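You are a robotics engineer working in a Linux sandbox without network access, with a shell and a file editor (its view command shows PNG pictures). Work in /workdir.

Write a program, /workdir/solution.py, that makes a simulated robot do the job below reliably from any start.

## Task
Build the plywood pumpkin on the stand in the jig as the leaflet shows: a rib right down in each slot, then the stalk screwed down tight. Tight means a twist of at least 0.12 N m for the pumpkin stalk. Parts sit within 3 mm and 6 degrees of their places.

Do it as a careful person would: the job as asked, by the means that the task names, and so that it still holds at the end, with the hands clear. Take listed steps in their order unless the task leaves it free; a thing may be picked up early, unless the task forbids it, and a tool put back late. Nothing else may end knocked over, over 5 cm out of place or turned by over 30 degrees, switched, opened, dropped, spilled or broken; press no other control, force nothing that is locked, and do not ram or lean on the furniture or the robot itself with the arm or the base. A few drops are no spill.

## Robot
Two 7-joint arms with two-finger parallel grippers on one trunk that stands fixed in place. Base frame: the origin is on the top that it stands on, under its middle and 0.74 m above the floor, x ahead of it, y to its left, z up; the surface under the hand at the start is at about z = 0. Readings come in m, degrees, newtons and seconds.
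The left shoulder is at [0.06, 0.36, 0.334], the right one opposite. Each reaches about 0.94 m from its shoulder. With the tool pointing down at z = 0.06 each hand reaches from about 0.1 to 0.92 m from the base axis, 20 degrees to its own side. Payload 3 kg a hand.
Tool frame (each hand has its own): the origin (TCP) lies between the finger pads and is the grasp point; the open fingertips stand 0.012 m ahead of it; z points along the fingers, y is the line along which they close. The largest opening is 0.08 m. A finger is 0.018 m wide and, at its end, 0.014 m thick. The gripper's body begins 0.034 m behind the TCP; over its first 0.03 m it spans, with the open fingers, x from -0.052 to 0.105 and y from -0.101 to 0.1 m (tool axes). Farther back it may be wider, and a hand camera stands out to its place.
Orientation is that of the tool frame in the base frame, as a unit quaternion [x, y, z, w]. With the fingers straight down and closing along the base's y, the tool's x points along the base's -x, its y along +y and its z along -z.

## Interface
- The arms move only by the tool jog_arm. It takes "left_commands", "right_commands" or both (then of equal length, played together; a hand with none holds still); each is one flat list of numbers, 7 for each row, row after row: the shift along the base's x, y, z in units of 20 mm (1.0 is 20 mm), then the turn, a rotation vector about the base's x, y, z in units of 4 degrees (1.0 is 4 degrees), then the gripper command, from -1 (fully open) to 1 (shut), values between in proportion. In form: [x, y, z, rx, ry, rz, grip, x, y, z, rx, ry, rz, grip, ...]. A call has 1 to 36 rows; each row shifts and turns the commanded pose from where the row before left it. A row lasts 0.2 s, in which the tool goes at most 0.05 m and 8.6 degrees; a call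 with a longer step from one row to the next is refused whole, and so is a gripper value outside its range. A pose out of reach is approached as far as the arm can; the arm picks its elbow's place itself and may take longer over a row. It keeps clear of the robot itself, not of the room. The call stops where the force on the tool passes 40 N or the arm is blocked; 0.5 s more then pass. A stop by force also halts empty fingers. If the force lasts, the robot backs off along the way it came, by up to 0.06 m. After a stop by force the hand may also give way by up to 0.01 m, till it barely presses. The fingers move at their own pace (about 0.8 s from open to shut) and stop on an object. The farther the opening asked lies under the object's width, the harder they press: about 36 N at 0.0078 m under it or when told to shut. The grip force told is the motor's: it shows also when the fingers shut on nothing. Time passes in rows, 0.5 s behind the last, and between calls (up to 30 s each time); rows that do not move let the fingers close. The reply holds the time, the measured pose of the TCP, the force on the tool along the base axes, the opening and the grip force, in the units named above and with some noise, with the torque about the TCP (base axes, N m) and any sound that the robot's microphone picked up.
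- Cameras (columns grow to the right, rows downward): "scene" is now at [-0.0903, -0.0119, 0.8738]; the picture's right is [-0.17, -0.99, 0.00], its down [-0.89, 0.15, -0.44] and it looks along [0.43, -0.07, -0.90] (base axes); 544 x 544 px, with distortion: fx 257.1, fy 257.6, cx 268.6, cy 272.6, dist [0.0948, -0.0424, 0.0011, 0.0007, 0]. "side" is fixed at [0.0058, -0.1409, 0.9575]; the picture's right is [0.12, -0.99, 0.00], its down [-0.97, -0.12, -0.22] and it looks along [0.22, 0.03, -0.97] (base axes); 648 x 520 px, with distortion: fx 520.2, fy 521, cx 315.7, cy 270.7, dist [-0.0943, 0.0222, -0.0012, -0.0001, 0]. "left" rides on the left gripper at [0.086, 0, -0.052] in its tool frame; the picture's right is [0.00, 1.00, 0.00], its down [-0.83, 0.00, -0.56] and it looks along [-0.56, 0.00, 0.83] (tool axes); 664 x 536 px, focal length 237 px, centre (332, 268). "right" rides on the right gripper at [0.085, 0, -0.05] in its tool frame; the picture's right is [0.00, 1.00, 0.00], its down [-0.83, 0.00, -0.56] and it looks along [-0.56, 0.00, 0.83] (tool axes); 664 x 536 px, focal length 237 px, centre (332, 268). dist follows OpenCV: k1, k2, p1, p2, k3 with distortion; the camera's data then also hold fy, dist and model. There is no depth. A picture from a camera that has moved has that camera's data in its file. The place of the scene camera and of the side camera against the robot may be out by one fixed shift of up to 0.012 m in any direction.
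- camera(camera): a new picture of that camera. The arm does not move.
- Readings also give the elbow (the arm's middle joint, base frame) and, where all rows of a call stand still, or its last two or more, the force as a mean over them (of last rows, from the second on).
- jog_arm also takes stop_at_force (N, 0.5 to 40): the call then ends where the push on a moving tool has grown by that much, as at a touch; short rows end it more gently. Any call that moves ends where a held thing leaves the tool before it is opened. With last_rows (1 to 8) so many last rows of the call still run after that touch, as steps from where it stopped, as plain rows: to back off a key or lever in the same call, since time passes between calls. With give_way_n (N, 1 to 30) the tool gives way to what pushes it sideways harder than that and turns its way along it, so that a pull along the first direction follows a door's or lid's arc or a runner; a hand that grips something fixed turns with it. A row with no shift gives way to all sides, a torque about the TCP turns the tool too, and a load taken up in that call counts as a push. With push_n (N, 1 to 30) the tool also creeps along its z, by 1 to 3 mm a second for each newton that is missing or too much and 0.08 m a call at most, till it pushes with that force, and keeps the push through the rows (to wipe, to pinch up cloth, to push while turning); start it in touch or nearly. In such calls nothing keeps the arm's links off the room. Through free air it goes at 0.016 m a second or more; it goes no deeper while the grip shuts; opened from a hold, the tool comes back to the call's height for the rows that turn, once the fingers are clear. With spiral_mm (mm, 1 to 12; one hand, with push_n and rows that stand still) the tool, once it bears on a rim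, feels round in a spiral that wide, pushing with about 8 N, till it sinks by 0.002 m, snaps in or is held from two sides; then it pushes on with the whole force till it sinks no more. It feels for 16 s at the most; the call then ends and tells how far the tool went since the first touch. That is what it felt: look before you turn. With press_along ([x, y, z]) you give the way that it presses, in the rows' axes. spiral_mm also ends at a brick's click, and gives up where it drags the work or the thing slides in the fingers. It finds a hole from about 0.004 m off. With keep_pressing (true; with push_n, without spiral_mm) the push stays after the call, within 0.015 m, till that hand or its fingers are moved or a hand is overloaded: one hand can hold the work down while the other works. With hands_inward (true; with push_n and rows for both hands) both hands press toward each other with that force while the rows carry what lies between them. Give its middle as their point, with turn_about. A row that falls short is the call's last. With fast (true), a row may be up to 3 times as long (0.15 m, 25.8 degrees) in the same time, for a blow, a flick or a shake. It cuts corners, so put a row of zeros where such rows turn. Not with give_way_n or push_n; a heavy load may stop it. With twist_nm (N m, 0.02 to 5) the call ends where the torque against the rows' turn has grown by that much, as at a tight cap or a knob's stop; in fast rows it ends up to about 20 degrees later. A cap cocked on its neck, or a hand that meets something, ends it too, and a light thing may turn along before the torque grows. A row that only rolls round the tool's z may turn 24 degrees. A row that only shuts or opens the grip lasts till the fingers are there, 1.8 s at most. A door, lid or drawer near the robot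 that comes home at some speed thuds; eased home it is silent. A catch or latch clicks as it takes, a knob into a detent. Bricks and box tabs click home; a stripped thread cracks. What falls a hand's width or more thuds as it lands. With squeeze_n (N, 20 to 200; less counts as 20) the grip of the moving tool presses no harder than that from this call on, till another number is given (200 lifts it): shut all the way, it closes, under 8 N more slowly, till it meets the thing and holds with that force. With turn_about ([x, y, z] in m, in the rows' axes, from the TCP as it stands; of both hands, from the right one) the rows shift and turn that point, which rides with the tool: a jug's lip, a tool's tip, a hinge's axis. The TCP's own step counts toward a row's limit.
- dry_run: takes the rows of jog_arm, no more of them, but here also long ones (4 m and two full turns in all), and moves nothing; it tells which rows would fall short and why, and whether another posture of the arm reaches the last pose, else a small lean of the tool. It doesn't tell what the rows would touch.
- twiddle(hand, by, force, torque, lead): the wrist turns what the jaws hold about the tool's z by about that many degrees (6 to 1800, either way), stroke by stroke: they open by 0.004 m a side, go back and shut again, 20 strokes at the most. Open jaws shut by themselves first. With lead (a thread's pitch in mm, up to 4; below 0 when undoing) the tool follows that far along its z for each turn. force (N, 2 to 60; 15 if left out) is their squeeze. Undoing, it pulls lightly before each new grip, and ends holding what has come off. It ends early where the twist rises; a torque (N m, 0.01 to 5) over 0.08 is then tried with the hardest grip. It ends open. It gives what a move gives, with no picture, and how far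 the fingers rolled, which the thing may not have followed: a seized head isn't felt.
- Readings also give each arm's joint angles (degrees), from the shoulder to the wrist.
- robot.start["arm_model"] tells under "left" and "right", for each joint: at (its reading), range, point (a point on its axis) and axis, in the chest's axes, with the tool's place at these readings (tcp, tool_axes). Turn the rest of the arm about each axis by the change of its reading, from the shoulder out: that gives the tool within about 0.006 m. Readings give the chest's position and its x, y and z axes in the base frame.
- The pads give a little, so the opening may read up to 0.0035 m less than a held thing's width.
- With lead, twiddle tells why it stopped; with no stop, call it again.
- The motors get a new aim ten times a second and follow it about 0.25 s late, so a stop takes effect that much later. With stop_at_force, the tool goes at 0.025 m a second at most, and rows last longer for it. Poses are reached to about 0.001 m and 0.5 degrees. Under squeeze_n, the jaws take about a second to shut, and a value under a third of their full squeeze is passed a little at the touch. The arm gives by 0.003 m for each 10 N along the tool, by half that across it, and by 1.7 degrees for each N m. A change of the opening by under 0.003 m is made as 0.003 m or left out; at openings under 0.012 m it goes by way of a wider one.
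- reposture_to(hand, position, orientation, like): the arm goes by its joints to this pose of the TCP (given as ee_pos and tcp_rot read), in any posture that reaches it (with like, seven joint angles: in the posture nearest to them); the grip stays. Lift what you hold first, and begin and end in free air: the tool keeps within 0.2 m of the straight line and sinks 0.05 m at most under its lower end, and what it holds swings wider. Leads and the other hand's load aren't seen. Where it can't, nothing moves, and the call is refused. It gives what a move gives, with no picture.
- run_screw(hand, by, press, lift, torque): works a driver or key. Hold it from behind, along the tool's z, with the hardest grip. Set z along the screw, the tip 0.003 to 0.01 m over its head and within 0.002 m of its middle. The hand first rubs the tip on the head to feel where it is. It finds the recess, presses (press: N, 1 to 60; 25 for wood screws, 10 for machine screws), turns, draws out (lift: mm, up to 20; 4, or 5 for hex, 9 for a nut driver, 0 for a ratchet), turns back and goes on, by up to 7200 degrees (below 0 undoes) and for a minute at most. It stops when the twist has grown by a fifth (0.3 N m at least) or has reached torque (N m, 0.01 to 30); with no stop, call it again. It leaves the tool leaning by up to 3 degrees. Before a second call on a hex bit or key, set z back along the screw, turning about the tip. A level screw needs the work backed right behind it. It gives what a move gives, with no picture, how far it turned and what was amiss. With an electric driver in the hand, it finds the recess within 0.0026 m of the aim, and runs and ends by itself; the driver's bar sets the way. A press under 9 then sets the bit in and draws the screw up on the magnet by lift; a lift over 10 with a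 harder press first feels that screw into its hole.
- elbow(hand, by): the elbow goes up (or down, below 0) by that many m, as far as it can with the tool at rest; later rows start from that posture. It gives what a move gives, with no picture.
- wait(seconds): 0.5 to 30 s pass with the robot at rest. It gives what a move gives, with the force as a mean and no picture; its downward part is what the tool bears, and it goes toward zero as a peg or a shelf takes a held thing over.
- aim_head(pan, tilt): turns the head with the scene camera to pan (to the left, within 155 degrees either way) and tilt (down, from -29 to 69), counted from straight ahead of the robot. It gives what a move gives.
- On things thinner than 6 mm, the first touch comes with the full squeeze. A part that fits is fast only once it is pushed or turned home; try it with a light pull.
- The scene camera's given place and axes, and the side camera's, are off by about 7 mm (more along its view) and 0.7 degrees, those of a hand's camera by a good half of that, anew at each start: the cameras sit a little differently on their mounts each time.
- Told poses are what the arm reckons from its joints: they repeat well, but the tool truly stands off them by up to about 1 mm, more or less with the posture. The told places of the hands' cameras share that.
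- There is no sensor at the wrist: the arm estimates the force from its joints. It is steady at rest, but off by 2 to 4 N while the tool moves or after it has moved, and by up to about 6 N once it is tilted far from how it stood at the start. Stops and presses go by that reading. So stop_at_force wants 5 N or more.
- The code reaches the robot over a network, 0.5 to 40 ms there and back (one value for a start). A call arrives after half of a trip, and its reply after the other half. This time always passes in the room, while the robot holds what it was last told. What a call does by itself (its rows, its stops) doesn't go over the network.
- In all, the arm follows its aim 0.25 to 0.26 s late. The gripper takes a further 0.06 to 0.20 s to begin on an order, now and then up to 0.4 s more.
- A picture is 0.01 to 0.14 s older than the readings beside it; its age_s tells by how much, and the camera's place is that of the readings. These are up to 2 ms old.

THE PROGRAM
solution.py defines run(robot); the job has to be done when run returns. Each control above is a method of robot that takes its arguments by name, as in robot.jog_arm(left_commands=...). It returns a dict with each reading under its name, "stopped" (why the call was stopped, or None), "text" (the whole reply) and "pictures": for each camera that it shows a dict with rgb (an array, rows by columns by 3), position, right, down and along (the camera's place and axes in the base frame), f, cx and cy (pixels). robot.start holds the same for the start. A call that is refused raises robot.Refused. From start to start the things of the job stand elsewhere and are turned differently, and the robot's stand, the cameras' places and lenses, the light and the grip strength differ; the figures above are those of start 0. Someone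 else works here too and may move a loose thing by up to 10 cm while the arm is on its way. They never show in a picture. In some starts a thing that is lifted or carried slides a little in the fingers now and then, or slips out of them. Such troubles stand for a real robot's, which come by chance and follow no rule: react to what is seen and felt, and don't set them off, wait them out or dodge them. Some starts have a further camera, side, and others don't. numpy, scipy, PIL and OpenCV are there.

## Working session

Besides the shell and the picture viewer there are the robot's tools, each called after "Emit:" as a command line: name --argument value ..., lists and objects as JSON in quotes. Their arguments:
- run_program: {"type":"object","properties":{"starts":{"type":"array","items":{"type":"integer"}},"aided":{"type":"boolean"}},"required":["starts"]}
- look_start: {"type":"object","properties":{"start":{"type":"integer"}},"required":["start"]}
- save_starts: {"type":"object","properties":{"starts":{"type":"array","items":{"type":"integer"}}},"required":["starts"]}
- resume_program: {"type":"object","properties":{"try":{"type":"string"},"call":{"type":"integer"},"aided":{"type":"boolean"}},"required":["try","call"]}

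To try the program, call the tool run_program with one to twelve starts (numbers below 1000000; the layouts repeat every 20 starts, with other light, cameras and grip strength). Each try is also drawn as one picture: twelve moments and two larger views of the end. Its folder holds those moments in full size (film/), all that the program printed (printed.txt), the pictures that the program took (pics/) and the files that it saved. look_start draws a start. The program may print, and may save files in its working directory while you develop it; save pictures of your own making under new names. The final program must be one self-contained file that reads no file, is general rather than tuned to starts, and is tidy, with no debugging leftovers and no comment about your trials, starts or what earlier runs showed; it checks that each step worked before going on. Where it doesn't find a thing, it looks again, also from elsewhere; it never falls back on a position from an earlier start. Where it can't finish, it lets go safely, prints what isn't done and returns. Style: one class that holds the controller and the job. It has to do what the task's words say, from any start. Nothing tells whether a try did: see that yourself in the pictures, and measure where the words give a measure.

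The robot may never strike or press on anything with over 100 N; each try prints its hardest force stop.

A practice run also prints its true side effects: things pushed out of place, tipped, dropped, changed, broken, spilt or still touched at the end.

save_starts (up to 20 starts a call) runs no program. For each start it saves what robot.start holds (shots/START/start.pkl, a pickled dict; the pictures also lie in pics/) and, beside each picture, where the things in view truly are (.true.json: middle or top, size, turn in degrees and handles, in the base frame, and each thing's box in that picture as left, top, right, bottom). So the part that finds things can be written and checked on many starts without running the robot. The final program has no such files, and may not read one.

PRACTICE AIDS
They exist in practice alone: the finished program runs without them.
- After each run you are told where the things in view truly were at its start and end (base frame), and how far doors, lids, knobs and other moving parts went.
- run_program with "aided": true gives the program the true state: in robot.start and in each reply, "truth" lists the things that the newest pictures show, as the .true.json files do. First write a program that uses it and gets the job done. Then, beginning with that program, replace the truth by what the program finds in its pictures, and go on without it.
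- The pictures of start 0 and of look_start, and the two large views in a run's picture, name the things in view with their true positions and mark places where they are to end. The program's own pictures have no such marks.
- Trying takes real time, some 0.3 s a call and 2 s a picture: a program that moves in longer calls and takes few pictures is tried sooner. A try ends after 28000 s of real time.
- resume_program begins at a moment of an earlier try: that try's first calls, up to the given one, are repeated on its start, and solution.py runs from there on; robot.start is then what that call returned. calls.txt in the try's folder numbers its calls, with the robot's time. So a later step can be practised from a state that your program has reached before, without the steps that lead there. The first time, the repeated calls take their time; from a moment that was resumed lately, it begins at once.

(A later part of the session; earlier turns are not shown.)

```bash
cd /workdir && sed -n 1,520p ctl.py
```

```text
# ---------------------------------------------------------------- the job

LOOKOUTS = [((0.30, -0.05, 0.36), -45), ((0.28, -0.15, 0.33), 10), ((0.36, 0.10, 0.36), -85),
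            ((0.40, -0.20, 0.36), -170), ((0.38, 0.22, 0.36), 0), ((0.50, 0.00, 0.40), -90)]
CLEAR_HEIGHT = 0.185
APPROACH = 0.055
HOVER = 0.045
OUTBOARD = pose_of([0.02, 0, 0])  # a rib's foot passes the hub only this far out from its slot
LEAD_IN = 0.0116
# Rounds of tries at a slot, in mm: the tenon outward, the tongue outward, and both sideways.
PECKS = ([(0, 0, 0), (0, 0, 0), (-0.3, -0.3, 0.4), (-0.3, -0.3, -0.4)],
         [(0, 0, 0), (0.6, 0.8, 0), (0, 0.3, 0.9), (0, 0.3, -0.9), (-0.8, 0, 0)],
         [(1.5, 1.6, 0), (0, 1.6, 0), (3, 2, 0), (-1.6, 1.2, 0), (-3, 1, 0)])
TOUCHING = -0.0015
BRUSH = 0.02  # how far a hand may push the light leaflet back to get at a dropped part
TIGHT_NM = 0.2


class PumpkinBuilder:
    """Works with one arm at a time, led by that arm's hand camera; the other arm waits out of the way."""

    def __init__(self, robot):
        self.robot, self.state = robot, robot.start
        self.arms = [make_arm(robot.start, name) for name in ('left', 'right')]
        for arm in self.arms:
            arm.aim = self.tool(arm)
        self.columns = [arm.shoulder for arm in self.arms] + [np.array(robot.start['chest position'])]
        self.heights = np.full(ROOM.shape[:2], UNSEEN, np.float32)
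        self.stand, self.stalk, self.leaflet, self.leaflet_limit, self.fixtures = None, None, None, None, []
        self.racked, self.loose, self.seated = [], [], {}
        self.last_place, self.tried, self.spots_used = None, [], []
        self.tight = False

    # ---- moving

    def call(self, name, aim=None, **arguments):
        """Works a control. The hand scatters round its aim, so the aim is kept for as long as readings bear it out."""
        self.state = getattr(self.robot, name)(**arguments)
        self.arm.aim = self.tool()
        if aim is not None and not self.state['stopped']:
            miss = offset(aim, self.tool())
            if np.linalg.norm(miss[:3]) < 1.6 * MM and np.linalg.norm(miss[3:]) < 0.7 * DEG:
                self.arm.aim = nudged(aim, 0.2 * miss)
        return self.state['stopped']

    def reading(self, name):
        return self.state[f'{self.arm.name}_{name}']

    def tool(self, arm=None):
        name = (arm or self.arm).name
        return pose_of(self.state[name + '_ee_pos'], Rotation.from_quat(self.state[name + '_tcp_rot']).as_matrix())

    def holding(self):
        return self.arm.held is not None and self.reading('gripper_width') > 0.004

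    def other_arm(self):
        return self.arms[self.arm is self.arms[0]]

    def path(self, goals, step, step_degrees):
        poses = [self.arm.aim]
        for goal in goals:
            poses += way(poses[-1], goal, step, step_degrees)
        return poses

    def commands(self, poses):
        """The rows that lead from each of the poses to the next."""
        rows = [[*((b - a)[:3, 3] / 0.02), *(Rotation.from_matrix(b[:3, :3] @ a[:3, :3].T).as_rotvec() / DEG / 4),
                 1 - self.arm.opening / 0.04] for a, b in zip(poses, poses[1:])]
        return {self.arm.name + '_commands': np.ravel(rows).round(5).tolist()}

    def is_at(self, goal):
        miss = offset(goal, self.tool())
        return np.linalg.norm(miss[:3]) < 0.004 and np.linalg.norm(miss[3:]) < 2.5 * DEG

    def move(self, *goals, step=0.03, step_degrees=7, **options):
        """Goes through the goals in straight lines. Tells whether the hand arrived."""
        poses = self.path(goals, step, step_degrees)
        for first in range(0, len(poses) - 1, 36):
            part = poses[first:first + 37]
            if self.call('jog_arm', part[-1], **self.commands(part), **options):
                break
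        return self.is_at(goals[-1])

    def feel(self, *goals, force, step=0.005):
        """Goes slowly, and stops at a touch."""
        return self.move(*goals, step=step, step_degrees=3, stop_at_force=force)

    def jaws(self, opening):
        self.arm.opening = opening
        if opening:
            self.arm.held = None
        self.move(self.arm.aim)

    def dry_run(self, goals, step=0.1, step_degrees=40):
        try:
            return self.robot.dry_run(**self.commands(self.path(goals, step, step_degrees)))['text']
        except self.robot.Refused:
            return ''

    def in_reach(self, goals):
        return 'every row is in reach' in self.dry_run(goals)

    def can_get_to(self, pose):
        verdict = self.dry_run([pose], 4, 360)
        return 'every row is in reach' in verdict or 'another posture' in verdict

    def load_points(self, arm=None):
        """Points on what the hand holds, in the tool's axes."""
        arm = arm or self.arm
        return apply(arm.held, arm.rim) if arm.held is not None else np.zeros((0, 3))

    def bulk(self, arm=None):
        """Points on the hand and on its load, in the tool's axes."""
        return np.vstack([hand_points(0.08), self.load_points(arm)])

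    def lifted(self, pose, height=CLEAR_HEIGHT):
        """The pose, raised if need be till the hand and its load are wholly above that height."""
        lowest = apply(pose, self.bulk())[:, 2].min()
        return raised(pose, max(0.0, height - lowest))

    def rise(self, height=CLEAR_HEIGHT):
        """Goes straight up, but also forward if the elbow would else swing out to the side or the trunk is near."""
        goal = self.lifted(self.tool(), height)
        if self.is_at(goal):
            return True
        goals = np.array([shifted(goal, [ahead, 0, 0]) for ahead in np.arange(0, 0.2, 0.03)])
        gaps = elbow_gap(self.arm, solve_arm(self.arm, goals, self.reading('joint angles')[2:3])[0])
        first = max(way(self.tool(), goal, 0.06, 90)[0], self.lifted(self.tool(), 0.135), key=lambda pose: pose[2, 3])
        if self.move(first, goals[gaps.clip(None, 0).argmax()]):
            return True
        return 'out of reach' in self.state['text'] and goal[0, 3] < 0.25 and self.move(goals[4])

    def swing_is_free(self, start, end):
        """Whether the arm, turning its joints evenly from one posture to the other, keeps clear of everything."""
        postures, space, other = np.linspace(start, end, 20), self.space(), self.other_arm()
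        hands = apply_each(arm_frames(self.arm, postures)[2], self.bulk()[::2])
        beside = cKDTree(apply(self.tool(other), self.bulk(other))).query(hands, distance_upper_bound=0.03)[0]
        gaps = np.array([elbow_gap(self.arm, postures),
                         self.arm.elbow_room - (self.arm.side * hands[..., 1]).max(1),
                         (hands[..., 2] - np.minimum(height_at(space.heights, hands), TALLEST)).min(1) - 0.015,
                         clearance(hands, space.things) - 0.015,
                         beside.min(1) - 0.02])
        return (gaps.min(1) > gaps[:, [0, -1]].min(1).clip(None, 0) - 0.002).all()

    def reposture(self, posture, pose=None):
        """Goes by the joints to the posture, or to a pose in the posture nearest to it. Tells whether it did."""
        pose = arm_frames(self.arm, posture[None])[2][0] if pose is None else pose
        try:
            self.arm.blocked = bool(self.call('reposture_to', pose, hand=self.arm.name, like=posture.tolist(),
                                              position=pose[:3, 3].tolist(),
                                              orientation=Rotation.from_matrix(pose[:3, :3]).as_quat().tolist()))
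        except self.robot.Refused:
            return False
        return self.is_at(pose) and not self.arm.blocked

    def turn_joints(self, posture, pose=None):
        """Goes by the joints at one go; in stages if the upper arm has too far to unwind for that."""
        stages = np.linspace(self.reading('joint angles'), posture, 5)
        if self.reposture(posture, pose):
            return True
        wound = abs(stages[0, 2] - posture[2]) > 60 and not self.arm.blocked
        wound and note('STAGES')  # DEV
        return wound and all(self.reposture(stage) for stage in stages[1:-1]) and self.reposture(posture, pose)

    def swing(self, posture, pose=None):
        """Goes by the joints to the pose, in that posture; by way of the rest if the straight way is not free."""
        now = np.array(self.reading('joint angles'))
        if self.swing_is_free(now, posture):
            return self.turn_joints(posture, pose)
        note('via', now.round(), posture.round())  # DEV
        return (self.swing_is_free(now, REST) and self.swing_is_free(REST, posture)
                and self.turn_joints(REST) and self.turn_joints(posture, pose))

    def overhead(self, goal, height):
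        """A pose over everything with a free, straight way down to the goal. None if the arm gets to none."""
        for ahead in (0, 0.06, 0.12):
            above = shifted(self.lifted(goal, height), [ahead, 0, 0])
            descent = apply_each(np.array(way(above, goal, 0.01, 90)), self.bulk())
            if (not ahead or self.gap(np.vstack(descent), self.space()) > 0) and self.can_get_to(above):
                return above
        return None

    def travel(self, *goals):
        """Goes over everything to the first goal, in a posture from which the arm can go on through the others."""
        loaded, self.arm.blocked, swung = self.holding(), False, False
        for height in (CLEAR_HEIGHT, TALLEST + 0.02) if self.can_get_to(goals[-1]) else ():
            above = None if swung else self.overhead(goals[0], height)
            if above is None:
                break
            postures, strain = solve_arm(self.arm, np.array([above, *goals]))
            strain = strain.max(0)
            for index in np.argsort(strain)[:min(3, np.isfinite(strain).sum())]:
                if self.arm.blocked or not self.rise(height) or self.holding() != loaded:
                    return False
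                if self.swing(postures[0, index], above):
                    if self.in_reach(goals):
                        return self.is_at(goals[0]) or self.move(goals[0])
                    swung = True
        return False

    def rest(self):
        """Takes the hand high up to the arm's own side."""
        pose = arm_frames(self.arm, REST[None])[2][0]
        if not (self.is_at(pose) or any(self.rise(height) and self.swing(REST) for height in (CLEAR_HEIGHT, 0.35))):
            note('RESTJOG')  # DEV
            self.move(pose_of(pose[:3, 3] * [1.1, 0.85, 0.7], self.tool()[:3, :3]))
            self.swing(REST)

    def use(self, arm):
        """Sends the working arm to its rest if the other one is wanted."""
        if arm is not self.arm:
            self.rest()
            self.arm = arm

    # ---- planning

    def things(self, but=None):
        parts = [self.stand, self.stalk, self.leaflet, *self.racked, *self.loose, *self.seated.values(), *self.fixtures]
        return [thing for thing in parts if thing is not None and thing is not but]

    def space(self, but=None):
        """What is in the way: the things of known shape, and a map of heights for all else."""
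        return Record(things=self.things(but), heights=fenced(self.heights, self.things(), self.columns))

    @staticmethod
    def gap(points, space):
        """The least room round the points; below TOUCHING they would meet something."""
        above = (points[:, 2] - height_at(space.heights, points)).min()
        return above if above < TOUCHING else clearance(points, space.things, 0.005)

    def costs(self, arm, poses, points, space, approach=0.0):
        """How hard each pose is for an arm whose hand takes up the points, and the way to it; inf if impossible."""
        poses = np.array(poses)
        hands = apply_each(poses, points[::2])
        from_robot = np.min([np.linalg.norm(hands[..., :2] - column[:2], axis=2).min(1) for column in self.columns], 0)
        costs = (0.105 - from_robot).clip(0) / 0.002 + (lean_of(poses) - 35).clip(0) / 5
        costs[(from_robot < 0.06) | ((hands[..., 2] - height_at(space.heights, hands)).min(1) < TOUCHING)] = np.inf
        possible = np.flatnonzero(np.isfinite(costs))
        if not len(possible):
            return costs
        postures, strain = solve_arm(arm, poses[possible])
        if elbow_gap(arm, REST) < 0.1:
            strain[elbow_gap(arm, solve_arm(arm, np.array([self.lifted(pose) for pose in poses[possible]]))[0]) < 0] = np.inf
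        costs[possible] += strain.min(1)
        soft = [thing for thing in space.things if thing is self.leaflet]
        firm = Record(things=[self.leaflet_limit if thing is self.leaflet else thing for thing in space.things],
                      heights=space.heights)
        for index, links in zip(possible, link_points(arm, postures[np.arange(len(possible)), strain.argmin(1)])):
            taken = np.vstack([links, apply(poses[index], points)])
            gap = self.gap(taken, firm) if costs[index] < np.inf else -1
            if gap > TOUCHING and approach:
                entry = backed(poses[index], approach)
                steps = np.array([backed(poses[index], approach / 2), entry, raised(entry, 0.04), raised(entry, 0.09)])
                taken = np.vstack([taken, *apply_each(steps, points)])
                gap = self.gap(taken, firm)
            brushing = (0.003 - clearance(taken, soft)).clip(0) / 0.0008 if gap > TOUCHING else np.inf
            costs[index] += max(0, 0.003 - gap) / 0.002 + brushing
        return costs

    def hold_costs(self, arm, pose, holds, space):
        """How hard it is for the arm to take, or let go of, a part at that pose by each of the holds."""
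        costs, tools = np.full(len(holds), np.inf), pose @ np.array([hold.pose for hold in holds])
        for opening in OPENINGS:
            chosen = np.flatnonzero((lean_of(tools) < 62) & [hold.opening == opening for hold in holds])
            if len(chosen):
                costs[chosen] = self.costs(arm, tools[chosen], hand_points(opening), space, APPROACH)
        return costs

    def slot_pose(self, slot):
        return self.stand.pose @ spin(slot)

    def empty_slots(self):
        """In an order that leaves low, free ways to the later ones."""
        first = min(SLOT_HEADINGS, key=lambda slot: abs(wrap(heading(self.slot_pose(slot)[:, 0]) - 30)))
        return [int(slot) for slot in (first + np.array([0, 60, 120, -60, -120, -180])) % 360 if slot not in self.seated]

    def slot_costs(self, arm, holds, but=None):
        """For each empty slot that no stray part lies across, how hard it is to put a rib in by each of the holds."""
        space, strays, costs = self.space(but), [part for part in [*self.loose, self.stalk] if part and part is not but], {}
        for slot in self.empty_slots():
            goal = self.slot_pose(slot)
            if min(clearance(apply(raised(goal, up), RIB_RIM), strays) for up in (0, 0.02)) > 0.002:
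                route = [raised(goal, CLEAR_HEIGHT) @ OUTBOARD, raised(goal, HOVER) @ OUTBOARD, goal]
                strain = solve_arm(arm, np.array([pose @ hold.pose for pose in route for hold in holds]))[1]
                awkward = np.isinf(strain.reshape(len(route), len(holds), -1).max(0).min(1))
                costs[slot] = self.hold_costs(arm, goal, holds, space) + 40 * awkward
        return costs

    # ---- looking

    def look(self):
        """A view of the hand's camera. The hand's pose in it comes from the picture's own, finer data."""
        arm = self.arm
        picture = self.robot.camera(camera=arm.name)['pictures'][arm.name]
        if arm.white is None:
            arm.white, arm.eye = white_of(picture), inverse(self.tool()) @ place_of(picture)
        arm.sightings.append((self.tool(), place_of(picture)))
        told = shifted(place_of(picture), -arm.skew)
        view = make_view(picture, arm, told, told @ inverse(arm.eye), self.reading('gripper_width'))
        carve(self.heights, view)
        return view

    def learn_eye(self, views):
        """Splits the camera's told place into its place on the hand and a fixed shift of the told place."""
        arm = self.arm
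        slopes = np.vstack([np.c_[tool[:3, :3], np.eye(3)[:, :2]] for tool, _ in arm.sightings])
        gaps = np.concatenate([(told - tool)[:3, 3] for tool, told in arm.sightings])
        solution = np.linalg.lstsq(slopes, gaps, rcond=None)[0]
        axes = Rotation.from_matrix([tool[:3, :3].T @ told[:3, :3] for tool, told in arm.sightings]).mean()
        skew = np.r_[solution[3:], 0]
        for view in views:
            view.told = shifted(view.told, arm.skew - skew)
        arm.eye, arm.skew = pose_of(solution[:3], axes.as_matrix()), skew

    def look_from(self, poses):
        """A view from each of the poses that the hand gets to."""
        return [self.look() for pose in poses if self.travel(pose)]

    def look_round(self, point, height, back, count, arms=None):
        """Views of a point from several sides, by the working arm unless the other gets round it much better."""
        yaws, space = np.arange(0, 360, 15), self.space()
        poses = [hand_pose([*point[:2], height] - turn(UP, yaw) @ [back, 0, 0], yaw) for yaw in yaws]
        rings = [(arm, self.costs(arm, poses, hand_points(0.08), space) < 5) for arm in arms or self.arms]
        arm, usable = max(rings, key=lambda ring: ring[1].sum() * (2 if ring[0] is self.arm else 1))
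        self.use(arm)
        chosen = list(np.flatnonzero(usable))
        while len(chosen) > count:
            gaps = (np.roll(yaws[chosen], -1) - np.roll(yaws[chosen], 1)) % 360
            del chosen[gaps.argmin()]
        return self.look_from(poses[index] for index in chosen)

    def follow_stand(self, views, also=()):
        """Brings the stand, which has some play in its jig, and the ribs in it up to date."""
        stand = make_thing(STAND, self.stand.pose, [1.5, 1.5, 0.4], [0.08, 0.08, 0.8])
        fit(views, [stand], [*self.things(but=self.stand), *also])
        note('stand', pm(offset(self.stand.pose, stand.pose)), round(stand.match, 2), round(stand.seen))  # DEV
        if stand.match > 0.5:
            for rib in self.seated.values():
                rib.pose = stand.pose @ inverse(self.stand.pose) @ rib.pose
            self.stand = stand
        return stand.match > 0.5

    def follow_leaflet(self, views):
        """Brings the leaflet, which slides at a touch, up to date."""
        if self.leaflet:
            leaflet = make_thing(LEAFLET, self.leaflet.pose, [8, 8, 0.3], [0.1, 0.1, 3])
            fit(views, [leaflet], self.things(but=self.leaflet), reaches=(12, 8, 6, 4, 3, 2))
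            note('leaflet', pm(offset(self.leaflet.pose, leaflet.pose)), round(leaflet.match, 2))  # DEV
            if leaflet.match > 0.55:
                self.leaflet = leaflet

    # ---- getting ready

    def survey(self):
        """Finds the stand, learns from several views of it how each hand's camera sits, and finds the parts."""
        for self.arm in self.arms:
            self.rise(0.35)
        self.use(self.arms[0])
        for position, yaw in LOOKOUTS:
            views = self.look_from([hand_pose(position, yaw)])
            first = find_stand(views[0], position, 0.4) if views else None
            if first and self.calibrate(views, first):
                break
        else:
            raise RuntimeError('the stand was not found')
        self.take_stock(views)
        self.use(self.arms[1])
        if not any(self.calibrate([], self.stand) for _ in range(2)):
            raise RuntimeError('the second hand did not see the stand')
        note('survey', pm(self.arm.mount), pp(self.stand.pose), round(self.stand.match, 2))  # DEV

    def take_stock(self, views):
        middle = self.last_place = self.stand.pose[:3, 3]
        self.racked = find_standing_ribs(views, middle, 0.36, [self.stand])
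        fit(views, self.things(), reaches=(2, 2), calibrate=True)
        self.fixtures = [Record(shape=RACK, pose=rib.pose) for rib in self.racked]
        self.fixtures.append(Record(shape=JIG, pose=self.stand.pose))
        for arm in self.arms:
            arm.elbow_room = max(arm.elbow_room, table_width(self.heights, arm.side) - 0.05)
        self.leaflet = find_leaflet(views, middle, self.things())
        self.leaflet_limit = self.leaflet and Record(shape=LEAFLET, pose=self.leaflet.pose @ pose_of([BRUSH, 0, 0]))
        self.stalk = find_stalk(views, middle, 0.45, self.things())
        note('survey', len(views), pm(self.arm.mount), pp(self.stand.pose), [round(t.match, 2) for t in [self.stand, *self.racked]], self.stalk and pp(self.stalk.pose), self.leaflet and (pp(self.leaflet.pose), round(self.leaflet.match, 2)), [round(a.elbow_room, 2) for a in self.arms])  # DEV

    def calibrate(self, views, first):
        """Looks at the stand from all sides, far and near, and fits the stand and the camera's mount together."""
        middle = first.pose[:3, 3] * [1, 1, 0]
        level = pose_of(middle, turn(UP, heading(first.pose[:, 0])))
        self.stand = make_thing(STAND, level, [20, 20, 0.05], [0.05, 0.05, 5])
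        views += self.look_round(middle, 0.36, 0.15, 2 + 3 * len(views), [self.arm])
        views += self.look_round(middle, 0.2, 0.025, 4, [self.arm])
        found = [(view, find_stand(view, middle, 0.12)) for view in views]
        found = [(view, stand) for view, stand in found if stand]
        if len(found) < 4:
            return False
        views[:] = [view for view, _ in found]
        self.learn_eye(views)
        for view, stand in found:
            alike = stand.pose if stand.pose[:3, 0] @ level[:3, 0] > 0 else stand.pose @ spin(180)
            view.error = offset(view.told, level @ inverse(alike) @ view.told)
        fit(views, [self.stand], self.racked, reaches=(3, 2, 2), calibrate=True)
        if self.stand.match < 0.6:
            self.arm.mount = np.zeros(6)
        return self.stand.match >= 0.6

    # ---- taking and leaving parts

    def times_tried(self, plan):
        """About how often that arm has already gone for a loose part with such a hold."""
        alike = np.repeat([0.02, 35 * DEG], 3)
        return sum(np.exp(-np.sum((offset(old.hold.pose, plan.hold.pose) / alike) ** 2))
                   for old in self.tried if old.arm is plan.arm)

    def go_for(self, plans):
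        """Takes the hand over the part by the cheapest plan that works, and gives that plan. None if none does."""
        plans = [plan for plan in plans if plan.cost < np.inf]
        for plan in sorted(plans, key=lambda plan: plan.cost + 10 * self.times_tried(plan))[:80]:
            self.use(plan.arm)
            self.arm.opening = plan.hold.opening
            pick = plan.pose @ plan.hold.pose
            if self.travel(backed(pick, APPROACH), pick):
                note('plan', plan.arm.name, round(plan.cost, 1), 'hold', pp(plan.hold.pose), plan.hold.opening, 'lean', round(lean_of(pick)), self.reading('joint angles'))  # DEV
                return plan
        return None

    def grip(self, pose, hold, rim):
        """Feels its way on to a part and shuts the fingers. Tells whether the part is in them."""
        pick = pose @ hold.pose
        self.jaws(hold.opening)
        self.feel(backed(pick, 0.03), backed(pick, 0.005), force=9)
        if self.is_at(backed(pick, 0.005)):
            self.feel(backed(pick, -hold.touch), force=6, step=0.002)
            if self.state['stopped']:
                self.move(raised(self.tool(), 0.001))
        if self.is_at(pick):
            self.jaws(0)
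            if hold.widths[0] < self.reading('gripper_width') < hold.widths[1]:
                self.arm.held, self.arm.rim, self.arm.gape = inverse(self.tool()) @ pose, rim, hold.opening
                self.last_place = apply(pose, rim.mean(0))
                return True
            self.jaws(hold.opening)
        note('NOGRIP', pm(offset(pick, self.tool())))  # DEV
        self.feel(backed(pick, APPROACH), force=12)
        return False

    def let_go(self, opening):
        self.jaws(opening)
        self.move(backed(self.tool(), APPROACH), step=0.02)

    def drag_plans(self, part, rim, core):
        """Ways to press shut fingers on a part, over a point of its core, and draw it to where there is more room."""
        space, around, rim, plans = self.space(), self.space(but=part), apply(part.pose, rim), []
        tops = apply(part.pose, core)[:, None] + np.arange(0, 0.05, MM)[:, None] * UP
        tops = tops[np.arange(len(tops)), (clearance(tops[:, :, None], [part]) > 0.002).argmax(1)]
        drags = [turn(UP, yaw) @ [length, 0, 0] for yaw, length in product(range(0, 360, 15), (0.025, 0.05, 0.08))]
        drags = [drag for drag in drags if self.gap(np.vstack([rim + share * drag + 0.007 * UP for share
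                                                               in np.linspace(0, 1, 12)]), around) > -0.003]
        if not drags:
            return plans
        clouds = np.array(drags)[:, None] + rim.mean(0) * [1, 1, 0] + HAND_ROOM
        free = (clouds[..., 2] > height_at(around.heights, clouds)) & (clearance(clouds[:, :, None], around.things) > 0)
        starts = [(pose_of(top), press) for top, press in product(tops, PRESSES)]
        tools = np.array([pose @ press.pose for pose, press in starts])
        for arm in self.arms:
            entering = self.costs(arm, tools, hand_points(0), space, APPROACH) + [press.cost for _, press in starts]
            for choice in np.argsort(-free.mean(1))[:8]:
                chosen, shares = np.argsort(entering)[:30], (1 / 3, 2 / 3, 1)
                swept = [shifted(tools[index], share * drags[choice]) for index in chosen for share in shares]
                costs = entering[chosen] + self.costs(arm, swept, hand_points(0), around).reshape(-1, len(shares)).max(1)
                plans += [Record(cost=cost - 100 * free[choice].mean(), arm=arm, drag=drags[choice],
                                 pose=starts[index][0], hold=starts[index][1]) for index, cost in zip(chosen, costs)]
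        note('drag plans', len(drags), np.round(sorted(p.cost for p in plans if p.cost < np.inf)[:4], 1))  # DEV
        return plans

    def drag(self, part, rim, core):
        """Draws a part that can't be gripped into the open with the fingertips. Tells whether a way was found."""
        plan = self.go_for(self.drag_plans(part, rim, core))
        if plan:
            self.tried.append(plan)
            self.last_place, start = apply(part.pose, rim.mean(0)) + plan.drag / 2, plan.pose @ plan.hold.pose
            self.jaws(0)
            if self.feel(backed(start, 0.004), force=9):
                self.feel(start, raised(start, -0.008), force=6, step=0.002)
            note('DRAG', np.round(plan.drag, 3), pm(offset(start, self.tool())), self.state['stopped'])  # DEV
            if np.linalg.norm((self.tool() - start)[:3, 3]) < 0.01:
                pressing = dict(push_n=7, press_along=[0, 0, -1]) if self.state['stopped'] else dict(stop_at_force=9)
                self.move(shifted(self.tool(), plan.drag), step=0.005, **pressing)
            self.feel(raised(self.tool(), 0.006), backed(raised(self.tool(), 0.006), APPROACH), force=12)
        return plan is not None

    def free_spots(self):
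        """Bare places on the table where a hand can work at ease, the best first; those used before rank lower."""
        spots, space = table_grid([0.28, 0], 0.3, 0, 0.03).reshape(-1, 3), self.space()
        spots = spots[cKDTree(np.array(self.columns) * [1, 1, 0]).query(spots)[0] > 0.195]
        room = np.cumprod([[self.gap(spot + ring(radius, 2, 24), space) > 0 for spot in spots]
                           for radius in (10, 25, 35, 50, 65, 80, 100)], 0).sum(0)
        merit = room - np.abs(spots[:, 0] - 0.25) / 0.16
        for used in self.spots_used:
            merit -= 3 * (np.linalg.norm((spots - used)[:, :2], axis=1) < 0.05)
        best = np.argsort(-merit)[:40]
        poses = [hand_pose(spot + 0.02 * UP, yaw) for spot in spots[best] for yaw in range(0, 360, 30)]
        ease = [self.costs(arm, poses, hand_points(WIDE), space).reshape(len(best), -1) < 4 for arm in self.arms]
        return spots[best[np.argsort(-merit[best] - 7 * np.mean(ease, 2).max(0))[:8]]]

    def put_down(self, axis):
        """Sets the held part on a bare place, with the axis (in the part's axes) as near to upright as can be."""
        points, load, puts = hand_points(max(WIDE, self.arm.gape)), self.load_points(), []
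        for spot, yaw, most in product(self.free_spots(), range(0, 360, 30), (50, 40, 30, 20)):
            plumb = hand_pose(0, yaw)[:3, :3]
            swing = Rotation.align_vectors([UP], [plumb @ self.arm.held[:3, :3] @ axis])[0].as_rotvec()
            angle = np.linalg.norm(swing) / DEG + 1e-9
            rotation = Rotation.from_rotvec(swing * min(1, most / angle)).as_matrix() @ plumb
            lowest = (np.vstack([load, points]) @ rotation[2]).min()
            put = pose_of(spot - [*(rotation @ load.mean(0))[:2], lowest], rotation)
            puts.append((max(0, angle - most) / 3 + len(puts) / 200, put))
        costs = self.costs(self.arm, [put for _, put in puts], points, self.space(), APPROACH) + [c for c, _ in puts]
        for index in np.argsort(costs)[:min(12, np.isfinite(costs).sum())]:
```

```bash
cd /workdir && sed -n 520,800p ctl.py
```

```text
        for index in np.argsort(costs)[:min(12, np.isfinite(costs).sum())]:
            put = puts[index][1]
            if not self.holding() or self.travel(raised(put, 0.015), put):
                note('put down', pp(put @ self.arm.held), 'lean', round(lean_of(put)), round(costs[index], 1))  # DEV
                break
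        self.lower_and_let_go()
        self.spots_used.append(self.last_place)

    def lower_and_let_go(self):
        """Lowers the held part straight down till it or the hand touches, and leaves it there."""
        if self.holding():
            self.feel(raised(self.tool(), -apply(self.tool(), hand_points(WIDE))[:, 2].min()), force=5, step=0.003)
        self.last_place = apply(self.tool(), self.load_points().mean(0))
        self.let_go(max(WIDE, self.arm.gape))

    # ---- finding ribs

    def check_rib(self, slot, views):
        """Whether the views show a rib right down in the slot."""
        self.seated.pop(slot, None)
        rib = make_thing(SLOTTED_RIB, self.slot_pose(slot), [0.5, 0.7, 4], [0.6, 0.4, 0.6], TENON)
        fit(views, [rib], self.things())
        error = apply(inverse(self.slot_pose(slot)) @ rib.pose, RIB_MIDDLE) - RIB_MIDDLE
        note('check', slot, np.round(error * 1000, 1), round(rib.match, 2), round(rib.seen))  # DEV
        if rib.match > 0.6 and np.linalg.norm(error) < 0.0025 and error[2] < 0.0015:
            self.seated[slot] = rib
        return slot in self.seated

    def search_rib(self):
        """Looks for a rib that is unaccounted for: round where one was last, then round the stand and both sides."""
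        middle = self.stand.pose[:3, 3]
        for place in (self.last_place, middle, middle + [-0.1, 0.3, 0], middle + [0, -0.28, 0]):
            views = self.look_round(place, 0.33, 0.13, 4)
            if any([self.check_rib(slot, views) for slot in self.empty_slots()]):
                return
            self.follow_leaflet(views)
            printed = footprints([self.leaflet] if self.leaflet else [])
            heights = np.maximum(self.space().heights, self.heights * printed)
            for spot in orange_spots(views, place, 0.4, self.things(), heights) if len(views) > 1 else ():
                rough = find_loose_rib(views, spot, self.things())
                note('spot', np.round(spot, 3), rough and (pp(rough.pose), round(rough.match, 2)))  # DEV
                spot = apply(rough.pose, RIB_CENTRE) if rough else spot
                near = self.look_round(spot, 0.21, 0.06, 3)
                near += views[:max(0, 3 - len(near))]
                rib = (rough and fit_rib(near, [rough.pose], self.things(), 3, 3)) or find_loose_rib(near, spot, self.things())
                if rib:
                    note('FOUND', pp(rib.pose), np.round(apply(rib.pose, RIB_CENTRE), 3), round(rib.match, 2), round(rib.merit, 2))  # DEV
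                    self.loose.append(rib)
                    return

    # ---- taking ribs

    def rack_plans(self):
        """Ways to take a racked rib to the next slot: short, with little turning, and easy on the arm."""
        space, plans = self.space(), []
        for arm in self.arms:
            into = self.slot_costs(arm, TOP_HOLDS)
            for rib in self.racked:
                picking = self.hold_costs(arm, rib.pose, TOP_HOLDS, space)
                for (rank, slot), (index, hold) in product(enumerate(into), enumerate(TOP_HOLDS)):
                    carry = (self.slot_pose(slot) - rib.pose) @ hold.pose
                    crowding = sum(1 - clearance(apply(self.slot_pose(slot), RIB_RIM), [stray], 0.15) / 0.15
                                   for stray in self.loose)
                    cost = (picking[index] + into[slot][index] + hold.cost + np.linalg.norm(carry[:3, 3]) / 0.01
                            + np.linalg.norm(carry[:3, :3]) * 2 + 12 * rank + 150 * crowding + (arm is not self.arm))
                    plans.append(Record(cost=cost, arm=arm, part=rib, pose=rib.pose, hold=hold, slot=slot))
        return plans

    def loose_plans(self, rib):
        """Ways to pick up a stray rib: best to go straight into a slot, else to pass to the other hand, else any."""
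        space, plans = self.space(), []
        for arm in self.arms:
            into = np.min([[np.inf] * len(TOP_HOLDS), *self.slot_costs(arm, TOP_HOLDS, rib).values()], 0)
            onward = np.r_[into, np.full(len(OTHER_HOLDS), np.inf)]
            for hold, cost, after in zip(TOP_HOLDS + OTHER_HOLDS,
                                         self.hold_costs(arm, rib.pose, TOP_HOLDS + OTHER_HOLDS, space), onward):
                if cost < np.inf:
                    after = min(after, 10 if any(takers(hold.pose, hold.opening)) else 25)
                    plans.append(Record(cost=cost + hold.cost + after + (arm is not self.arm), arm=arm, part=rib,
                                        pose=rib.pose, hold=hold, slot=None))
        note('loose plans', len(plans), np.round(sorted(p.cost for p in plans)[:4], 1))  # DEV
        return plans

    def see_racked_rib(self, view, pose, shift_mm):
        rib = make_thing(SLOTTED_RIB, pose, [shift_mm, shift_mm, 0.4], [0.6, 0.3, 0.6], TENON)
        fit([view], [rib], self.things())
        note('racked', pm(offset(pose, rib.pose)), round(rib.match, 2), round(ends_met(rib), 2))  # DEV
        return rib

    def take_racked_rib(self, rib, hold):
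        """Grips a rib that stands in a rack and draws it out. A rib that is not as expected is looked for anew."""
        self.racked = [other for other in self.racked if other is not rib]
        self.last_place = apply(rib.pose, RIB_CENTRE)
        rib = self.see_racked_rib(self.look(), rib.pose, 1.5)
        if not (rib.match > 0.55 and self.grip(rib.pose, hold, RIB_RIM)):
            return
        view, start = self.look(), self.arm.aim
        gripped = self.see_racked_rib(view, rib.pose, 1)
        if gripped.match > 0.55:
            rib = gripped
            self.arm.matches.append(rib.match)
        self.arm.held = inverse(view.tool) @ rib.pose
        self.move(raised(start, HOVER), step=0.012)
        if self.holding() and not self.rib_stayed(self.look()):
            self.put_back(rib, start)

    def put_back(self, rib, start):
        """Lets a rib that slid as it was drawn out down into its rack again, so that it can be gripped afresh."""
        self.feel(raised(start, -0.002), force=6, step=0.003)
        rib = self.see_racked_rib(self.look(), rib.pose, 1)
        note('PUTBACK', pm(offset(start, self.tool())), self.is_convincing(rib))  # DEV
        if self.tool()[2, 3] > start[2, 3] + 0.002 and self.is_convincing(rib):
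            self.let_go(NARROW)
            self.racked.append(rib)
        elif self.holding():
            self.move(raised(start, HOVER), step=0.012)

    def take_loose_rib(self, rib, hold):
        """Grips a stray rib, if it is still as it was seen, and lifts it clear."""
        self.loose = [other for other in self.loose if other is not rib]
        self.last_place = apply(rib.pose, RIB_CENTRE)
        seen = fit_rib([self.look()], [rib.pose], self.things(), 1.5, 1)
        note('pre', seen and (pm(offset(rib.pose, seen.pose)), round(seen.match, 2)))  # DEV
        if seen and self.grip(seen.pose, hold, RIB_RIM):
            if not self.feel(raised(self.tool(), 0.045), force=12) and self.holding():
                note('HOOKED')  # DEV
                self.let_go(hold.opening)

    def fetch_rib(self):
        """Tries to get a rib into a hand: a stray one if it can be gripped, else a racked one. Gives the slot meant."""
        if len(self.seated) + len(self.racked) + len(self.loose) < len(SLOT_HEADINGS):
            self.search_rib()
        plan = self.go_for([plan for rib in self.loose for plan in self.loose_plans(rib)])
        if plan:
            self.tried.append(plan)
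            self.take_loose_rib(plan.part, plan.hold)
            return None
        if self.loose and self.drag(self.loose[0], RIB_RIM, RIB_CORE):
            del self.loose[0]
            return None
        plan = self.go_for(self.rack_plans())
        if plan:
            self.take_racked_rib(plan.part, plan.hold)
            return plan.slot
        if self.empty_slots():
            raise RuntimeError('a rib cannot be gripped where it lies' if self.loose + self.racked else 'a rib was not found')
        return None

    # ---- ribs in the hand

    def rib_stayed(self, view):
        """Whether the rib sits between the finger pads as it did; small shifts are taken into account."""
        expected, pivot = view.tool @ self.arm.held, inverse(self.arm.held)[:3, 3]
        firm = make_thing(RIB, expected, [0.15, 0.5, 0.15], [0.5, 0.06, 0.5], pivot)
        loose = make_thing(RIB, expected, [1.5, 0.5, 1.5], [0.5, 1, 0.5], pivot)
        fit([view], [firm], self.things(), reaches=(3, 2, 2))
        fit([view], [loose], self.things(), reaches=(5, 3, 2, 2))
        note('held', [(np.round((apply(inverse(expected) @ r.pose, np.array([TENON, TONGUE])) - [TENON, TONGUE]) * 1000, 1).tolist(), round(r.match, 2), round(ends_met(r), 2)) for r in (firm, loose)])  # DEV
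        for rib in (firm, loose):
            if self.is_convincing(rib):
                self.arm.held = inverse(view.tool) @ rib.pose
                return True
        return False

    def held_by_top(self):
        """Whether the rib is held in a way that may do to put it into a slot."""
        hold = inverse(self.arm.held)
        return abs(hold[1, 1]) > 0.9 and lean_of(hold) < 35 and hold[2, 3] > 0.09

    def is_convincing(self, rib):
        """Whether a held rib's fit is about as good as this camera gives for a rib whose place is known."""
        merit = rib.match / np.median(self.arm.matches or 0.82) + 0.3 * ends_met(rib)
        return merit > (1.04 if self.held_by_top() else 0.85)

    def see_held_rib(self):
        """Looks anew at how the rib sits in the fingers. Tells whether it is there, in a known way."""
        if not self.holding():
            return False
        view, held = self.look(), self.arm.held
        if abs(held[1, 1]) > 0.7:
            self.arm.held = flat_in_fingers(held)
            return self.rib_stayed(view) or self.show_rib()
        tips = pose_of([0, 0, 0.009])
        guesses = [view.tool @ tips @ pose_of(rotation=turn([0, 1, 0], droop) @ turn(UP, twist)) @ inverse(tips) @ held
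                   for droop, twist in product(range(-40, 41, 8), range(-24, 25, 6))]
        rib = fit_rib([view], guesses, self.things(), 3, 5, reaches=(12, 9, 6, 4, 3, 2, 2))
        note('edge held', rib and (pm(offset(view.tool @ held, rib.pose)), round(rib.match, 2)))  # DEV
        if rib:
            self.arm.held = inverse(view.tool) @ rib.pose
        return rib is not None

    def show_rib(self):
        """Holds a rib that has slid up to the other hand's camera. Tells whether that found how it sits."""
        holder, before = self.arm, self.arm.held
        holder.rim = apply(inverse(before), SLID_RIM)
        for plan in self.meeting_plans([(0, Record(pose=inverse(before) @ pose)) for pose in VIEWPOINTS])[:4]:
            if not (self.holding() and self.travel(plan.pose @ inverse(before))):
                continue
            own, self.arm = self.look(), self.other_arm()
            views = self.look_from([plan.pose @ plan.hold.pose])
            self.use(holder)
            others = [*self.things(), own.hand]
            rib = views and self.holding() and find_held_rib(views[0], own.tool, own.tool @ before, others)
            note('SHOWN', rib and (np.round((inverse(rib.pose) @ own.tool)[:3, 3] * 1000, 1), pm(offset(own.tool @ before, rib.pose)), round(rib.match, 2)))  # DEV
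            if rib:
                rib = make_thing(RIB, own.tool @ flat_in_fingers(inverse(own.tool) @ rib.pose), [1.5, 1, 1.5], [1, 0.5, 1])
                fit([own], [rib], self.things(), reaches=(8, 5, 3, 2))
                note('own view', pm(offset(rib.expected, rib.pose)), round(rib.match, 2), round(ends_met(rib), 2))  # DEV
                holder.held, holder.rim = inverse(own.tool) @ (rib.pose if rib.match > 0.65 else rib.expected), RIB_RIM
                return True
        return False

    def slot_for_held_rib(self, wanted, missed):
        """The wanted slot, or else the easiest, that the rib can go into as it is held now. None if there is none."""
        if not self.held_by_top():
            return None
        hold = Record(pose=inverse(self.arm.held), opening=NARROW)
        costs = {slot: cost[0] - 10 * (slot == wanted) + 6 * missed.count(slot)
                 for slot, cost in self.slot_costs(self.arm, [hold]).items()}
        return min((slot for slot in costs if costs[slot] < np.inf), key=costs.get, default=None)

    def meeting_plans(self, holds):
        """Poses of the held rib at which the other hand can get to one of the holds, given with their costs."""
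        giver, taker, space, own, plans = self.arm, self.other_arm(), self.space(), inverse(self.arm.held), []
        for onward, hold in sorted(holds, key=lambda pair: pair[0])[:4]:
            level = meeting(*(own, hold.pose)[::int(giver.side)])
            ribs = np.array([pose_of([x, y, z], turn(UP, yaw) @ turn([0, 1, 0], tilt) @ level) @ pose_of(-RIB_CENTRE)
                             for x, y, z, yaw, tilt in product((0.24, 0.32, 0.4), (-0.06, 0.04, 0.14), (0.17, 0.26),
                                                               (-35, 0, 35), (0, 30))])
            costs = (self.costs(giver, ribs @ own, np.vstack([hand_points(WIDE), self.load_points()]), space, 0.12)
                     + self.costs(taker, ribs @ hold.pose, hand_points(NARROW), space, 0.12))
            plans += [Record(cost=cost + onward + 30 * apply(rib, RIB_CENTRE)[2], pose=rib, hold=hold)
                      for cost, rib in zip(costs, ribs) if cost + onward < np.inf]
        return sorted(plans, key=lambda plan: plan.cost)

    def hand_over(self):
        """Passes the held rib to the other hand, which takes it by its top. Tells whether a way was found."""
        giver, taker, opening = self.arm, self.other_arm(), self.arm.gape
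        holds = list(takers(inverse(giver.held), opening))
        into = np.min([[np.inf] * len(holds), *self.slot_costs(taker, holds).values()], 0) if holds else []
        for plan in self.meeting_plans([(cost + hold.cost, hold) for cost, hold in zip(into, holds)])[:6]:
            offer = plan.pose @ inverse(giver.held)
            if not (self.travel(offer) and self.in_reach([backed(offer, 0.12)])) and self.holding():
                continue
            if not (self.see_held_rib() and self.is_at(offer)):
                return True
            if not any(hold is plan.hold for hold in takers(inverse(giver.held), opening)):
                continue
            rib = self.tool() @ giver.held
            note('meet', giver.name, pp(rib), round(plan.cost, 1), 'taker', pp(plan.hold.pose))  # DEV
            self.arm, taker.opening, take = taker, NARROW, rib @ plan.hold.pose
            taken = (self.travel(backed(take, 0.13), take) and self.move(backed(take, APPROACH), step=0.015)
                     and self.grip(rib, plan.hold, RIB_RIM))
            if taken:
                self.arm = giver
                self.jaws(opening)
            self.move(backed(self.tool(), 0.12 if taken else 0.07), step=0.015)
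            self.use(self.other_arm())
            if taken or not self.holding():
                return True
        return False

    def carry_rib(self, goal):
        """Takes the held rib to over the goal: low if it is low and there is a free way, else over everything."""
        hold, space, load = inverse(self.arm.held), self.space(), self.load_points()
        hover = raised(goal, HOVER)
        low = apply(self.tool(), load)[:, 2].min() < 0.09 and lean_of(self.tool()) < 30
        for goals in ([hover @ hold], [hover @ pose_of([0.09, 0, 0]) @ hold, hover @ hold]) if low else ():
            poses = np.array(self.path(goals, 0.008, 4))
            if (self.gap(np.vstack(apply_each(poses[2:-2] if len(poses) > 4 else poses, load)), space) > 0.004
                    and self.gap(np.vstack(apply_each(poses[::4], hand_points(NARROW))), space) > TOUCHING
                    and self.in_reach(goals + [goal @ hold])):
                note('carry', len(goals))  # DEV
                return self.move(*goals, step=0.025, step_degrees=6) and self.holding()
        note('carry by travel')  # DEV
        if not self.travel(self.lifted(hover @ OUTBOARD @ hold, 0.135), hover @ OUTBOARD @ hold, goal @ hold):
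            return False
        return (self.holding() and self.rib_stayed(self.look())
                and self.feel(hover @ OUTBOARD @ hold, hover @ hold, force=8) and self.holding())

    def rib_gap(self, goal):
```

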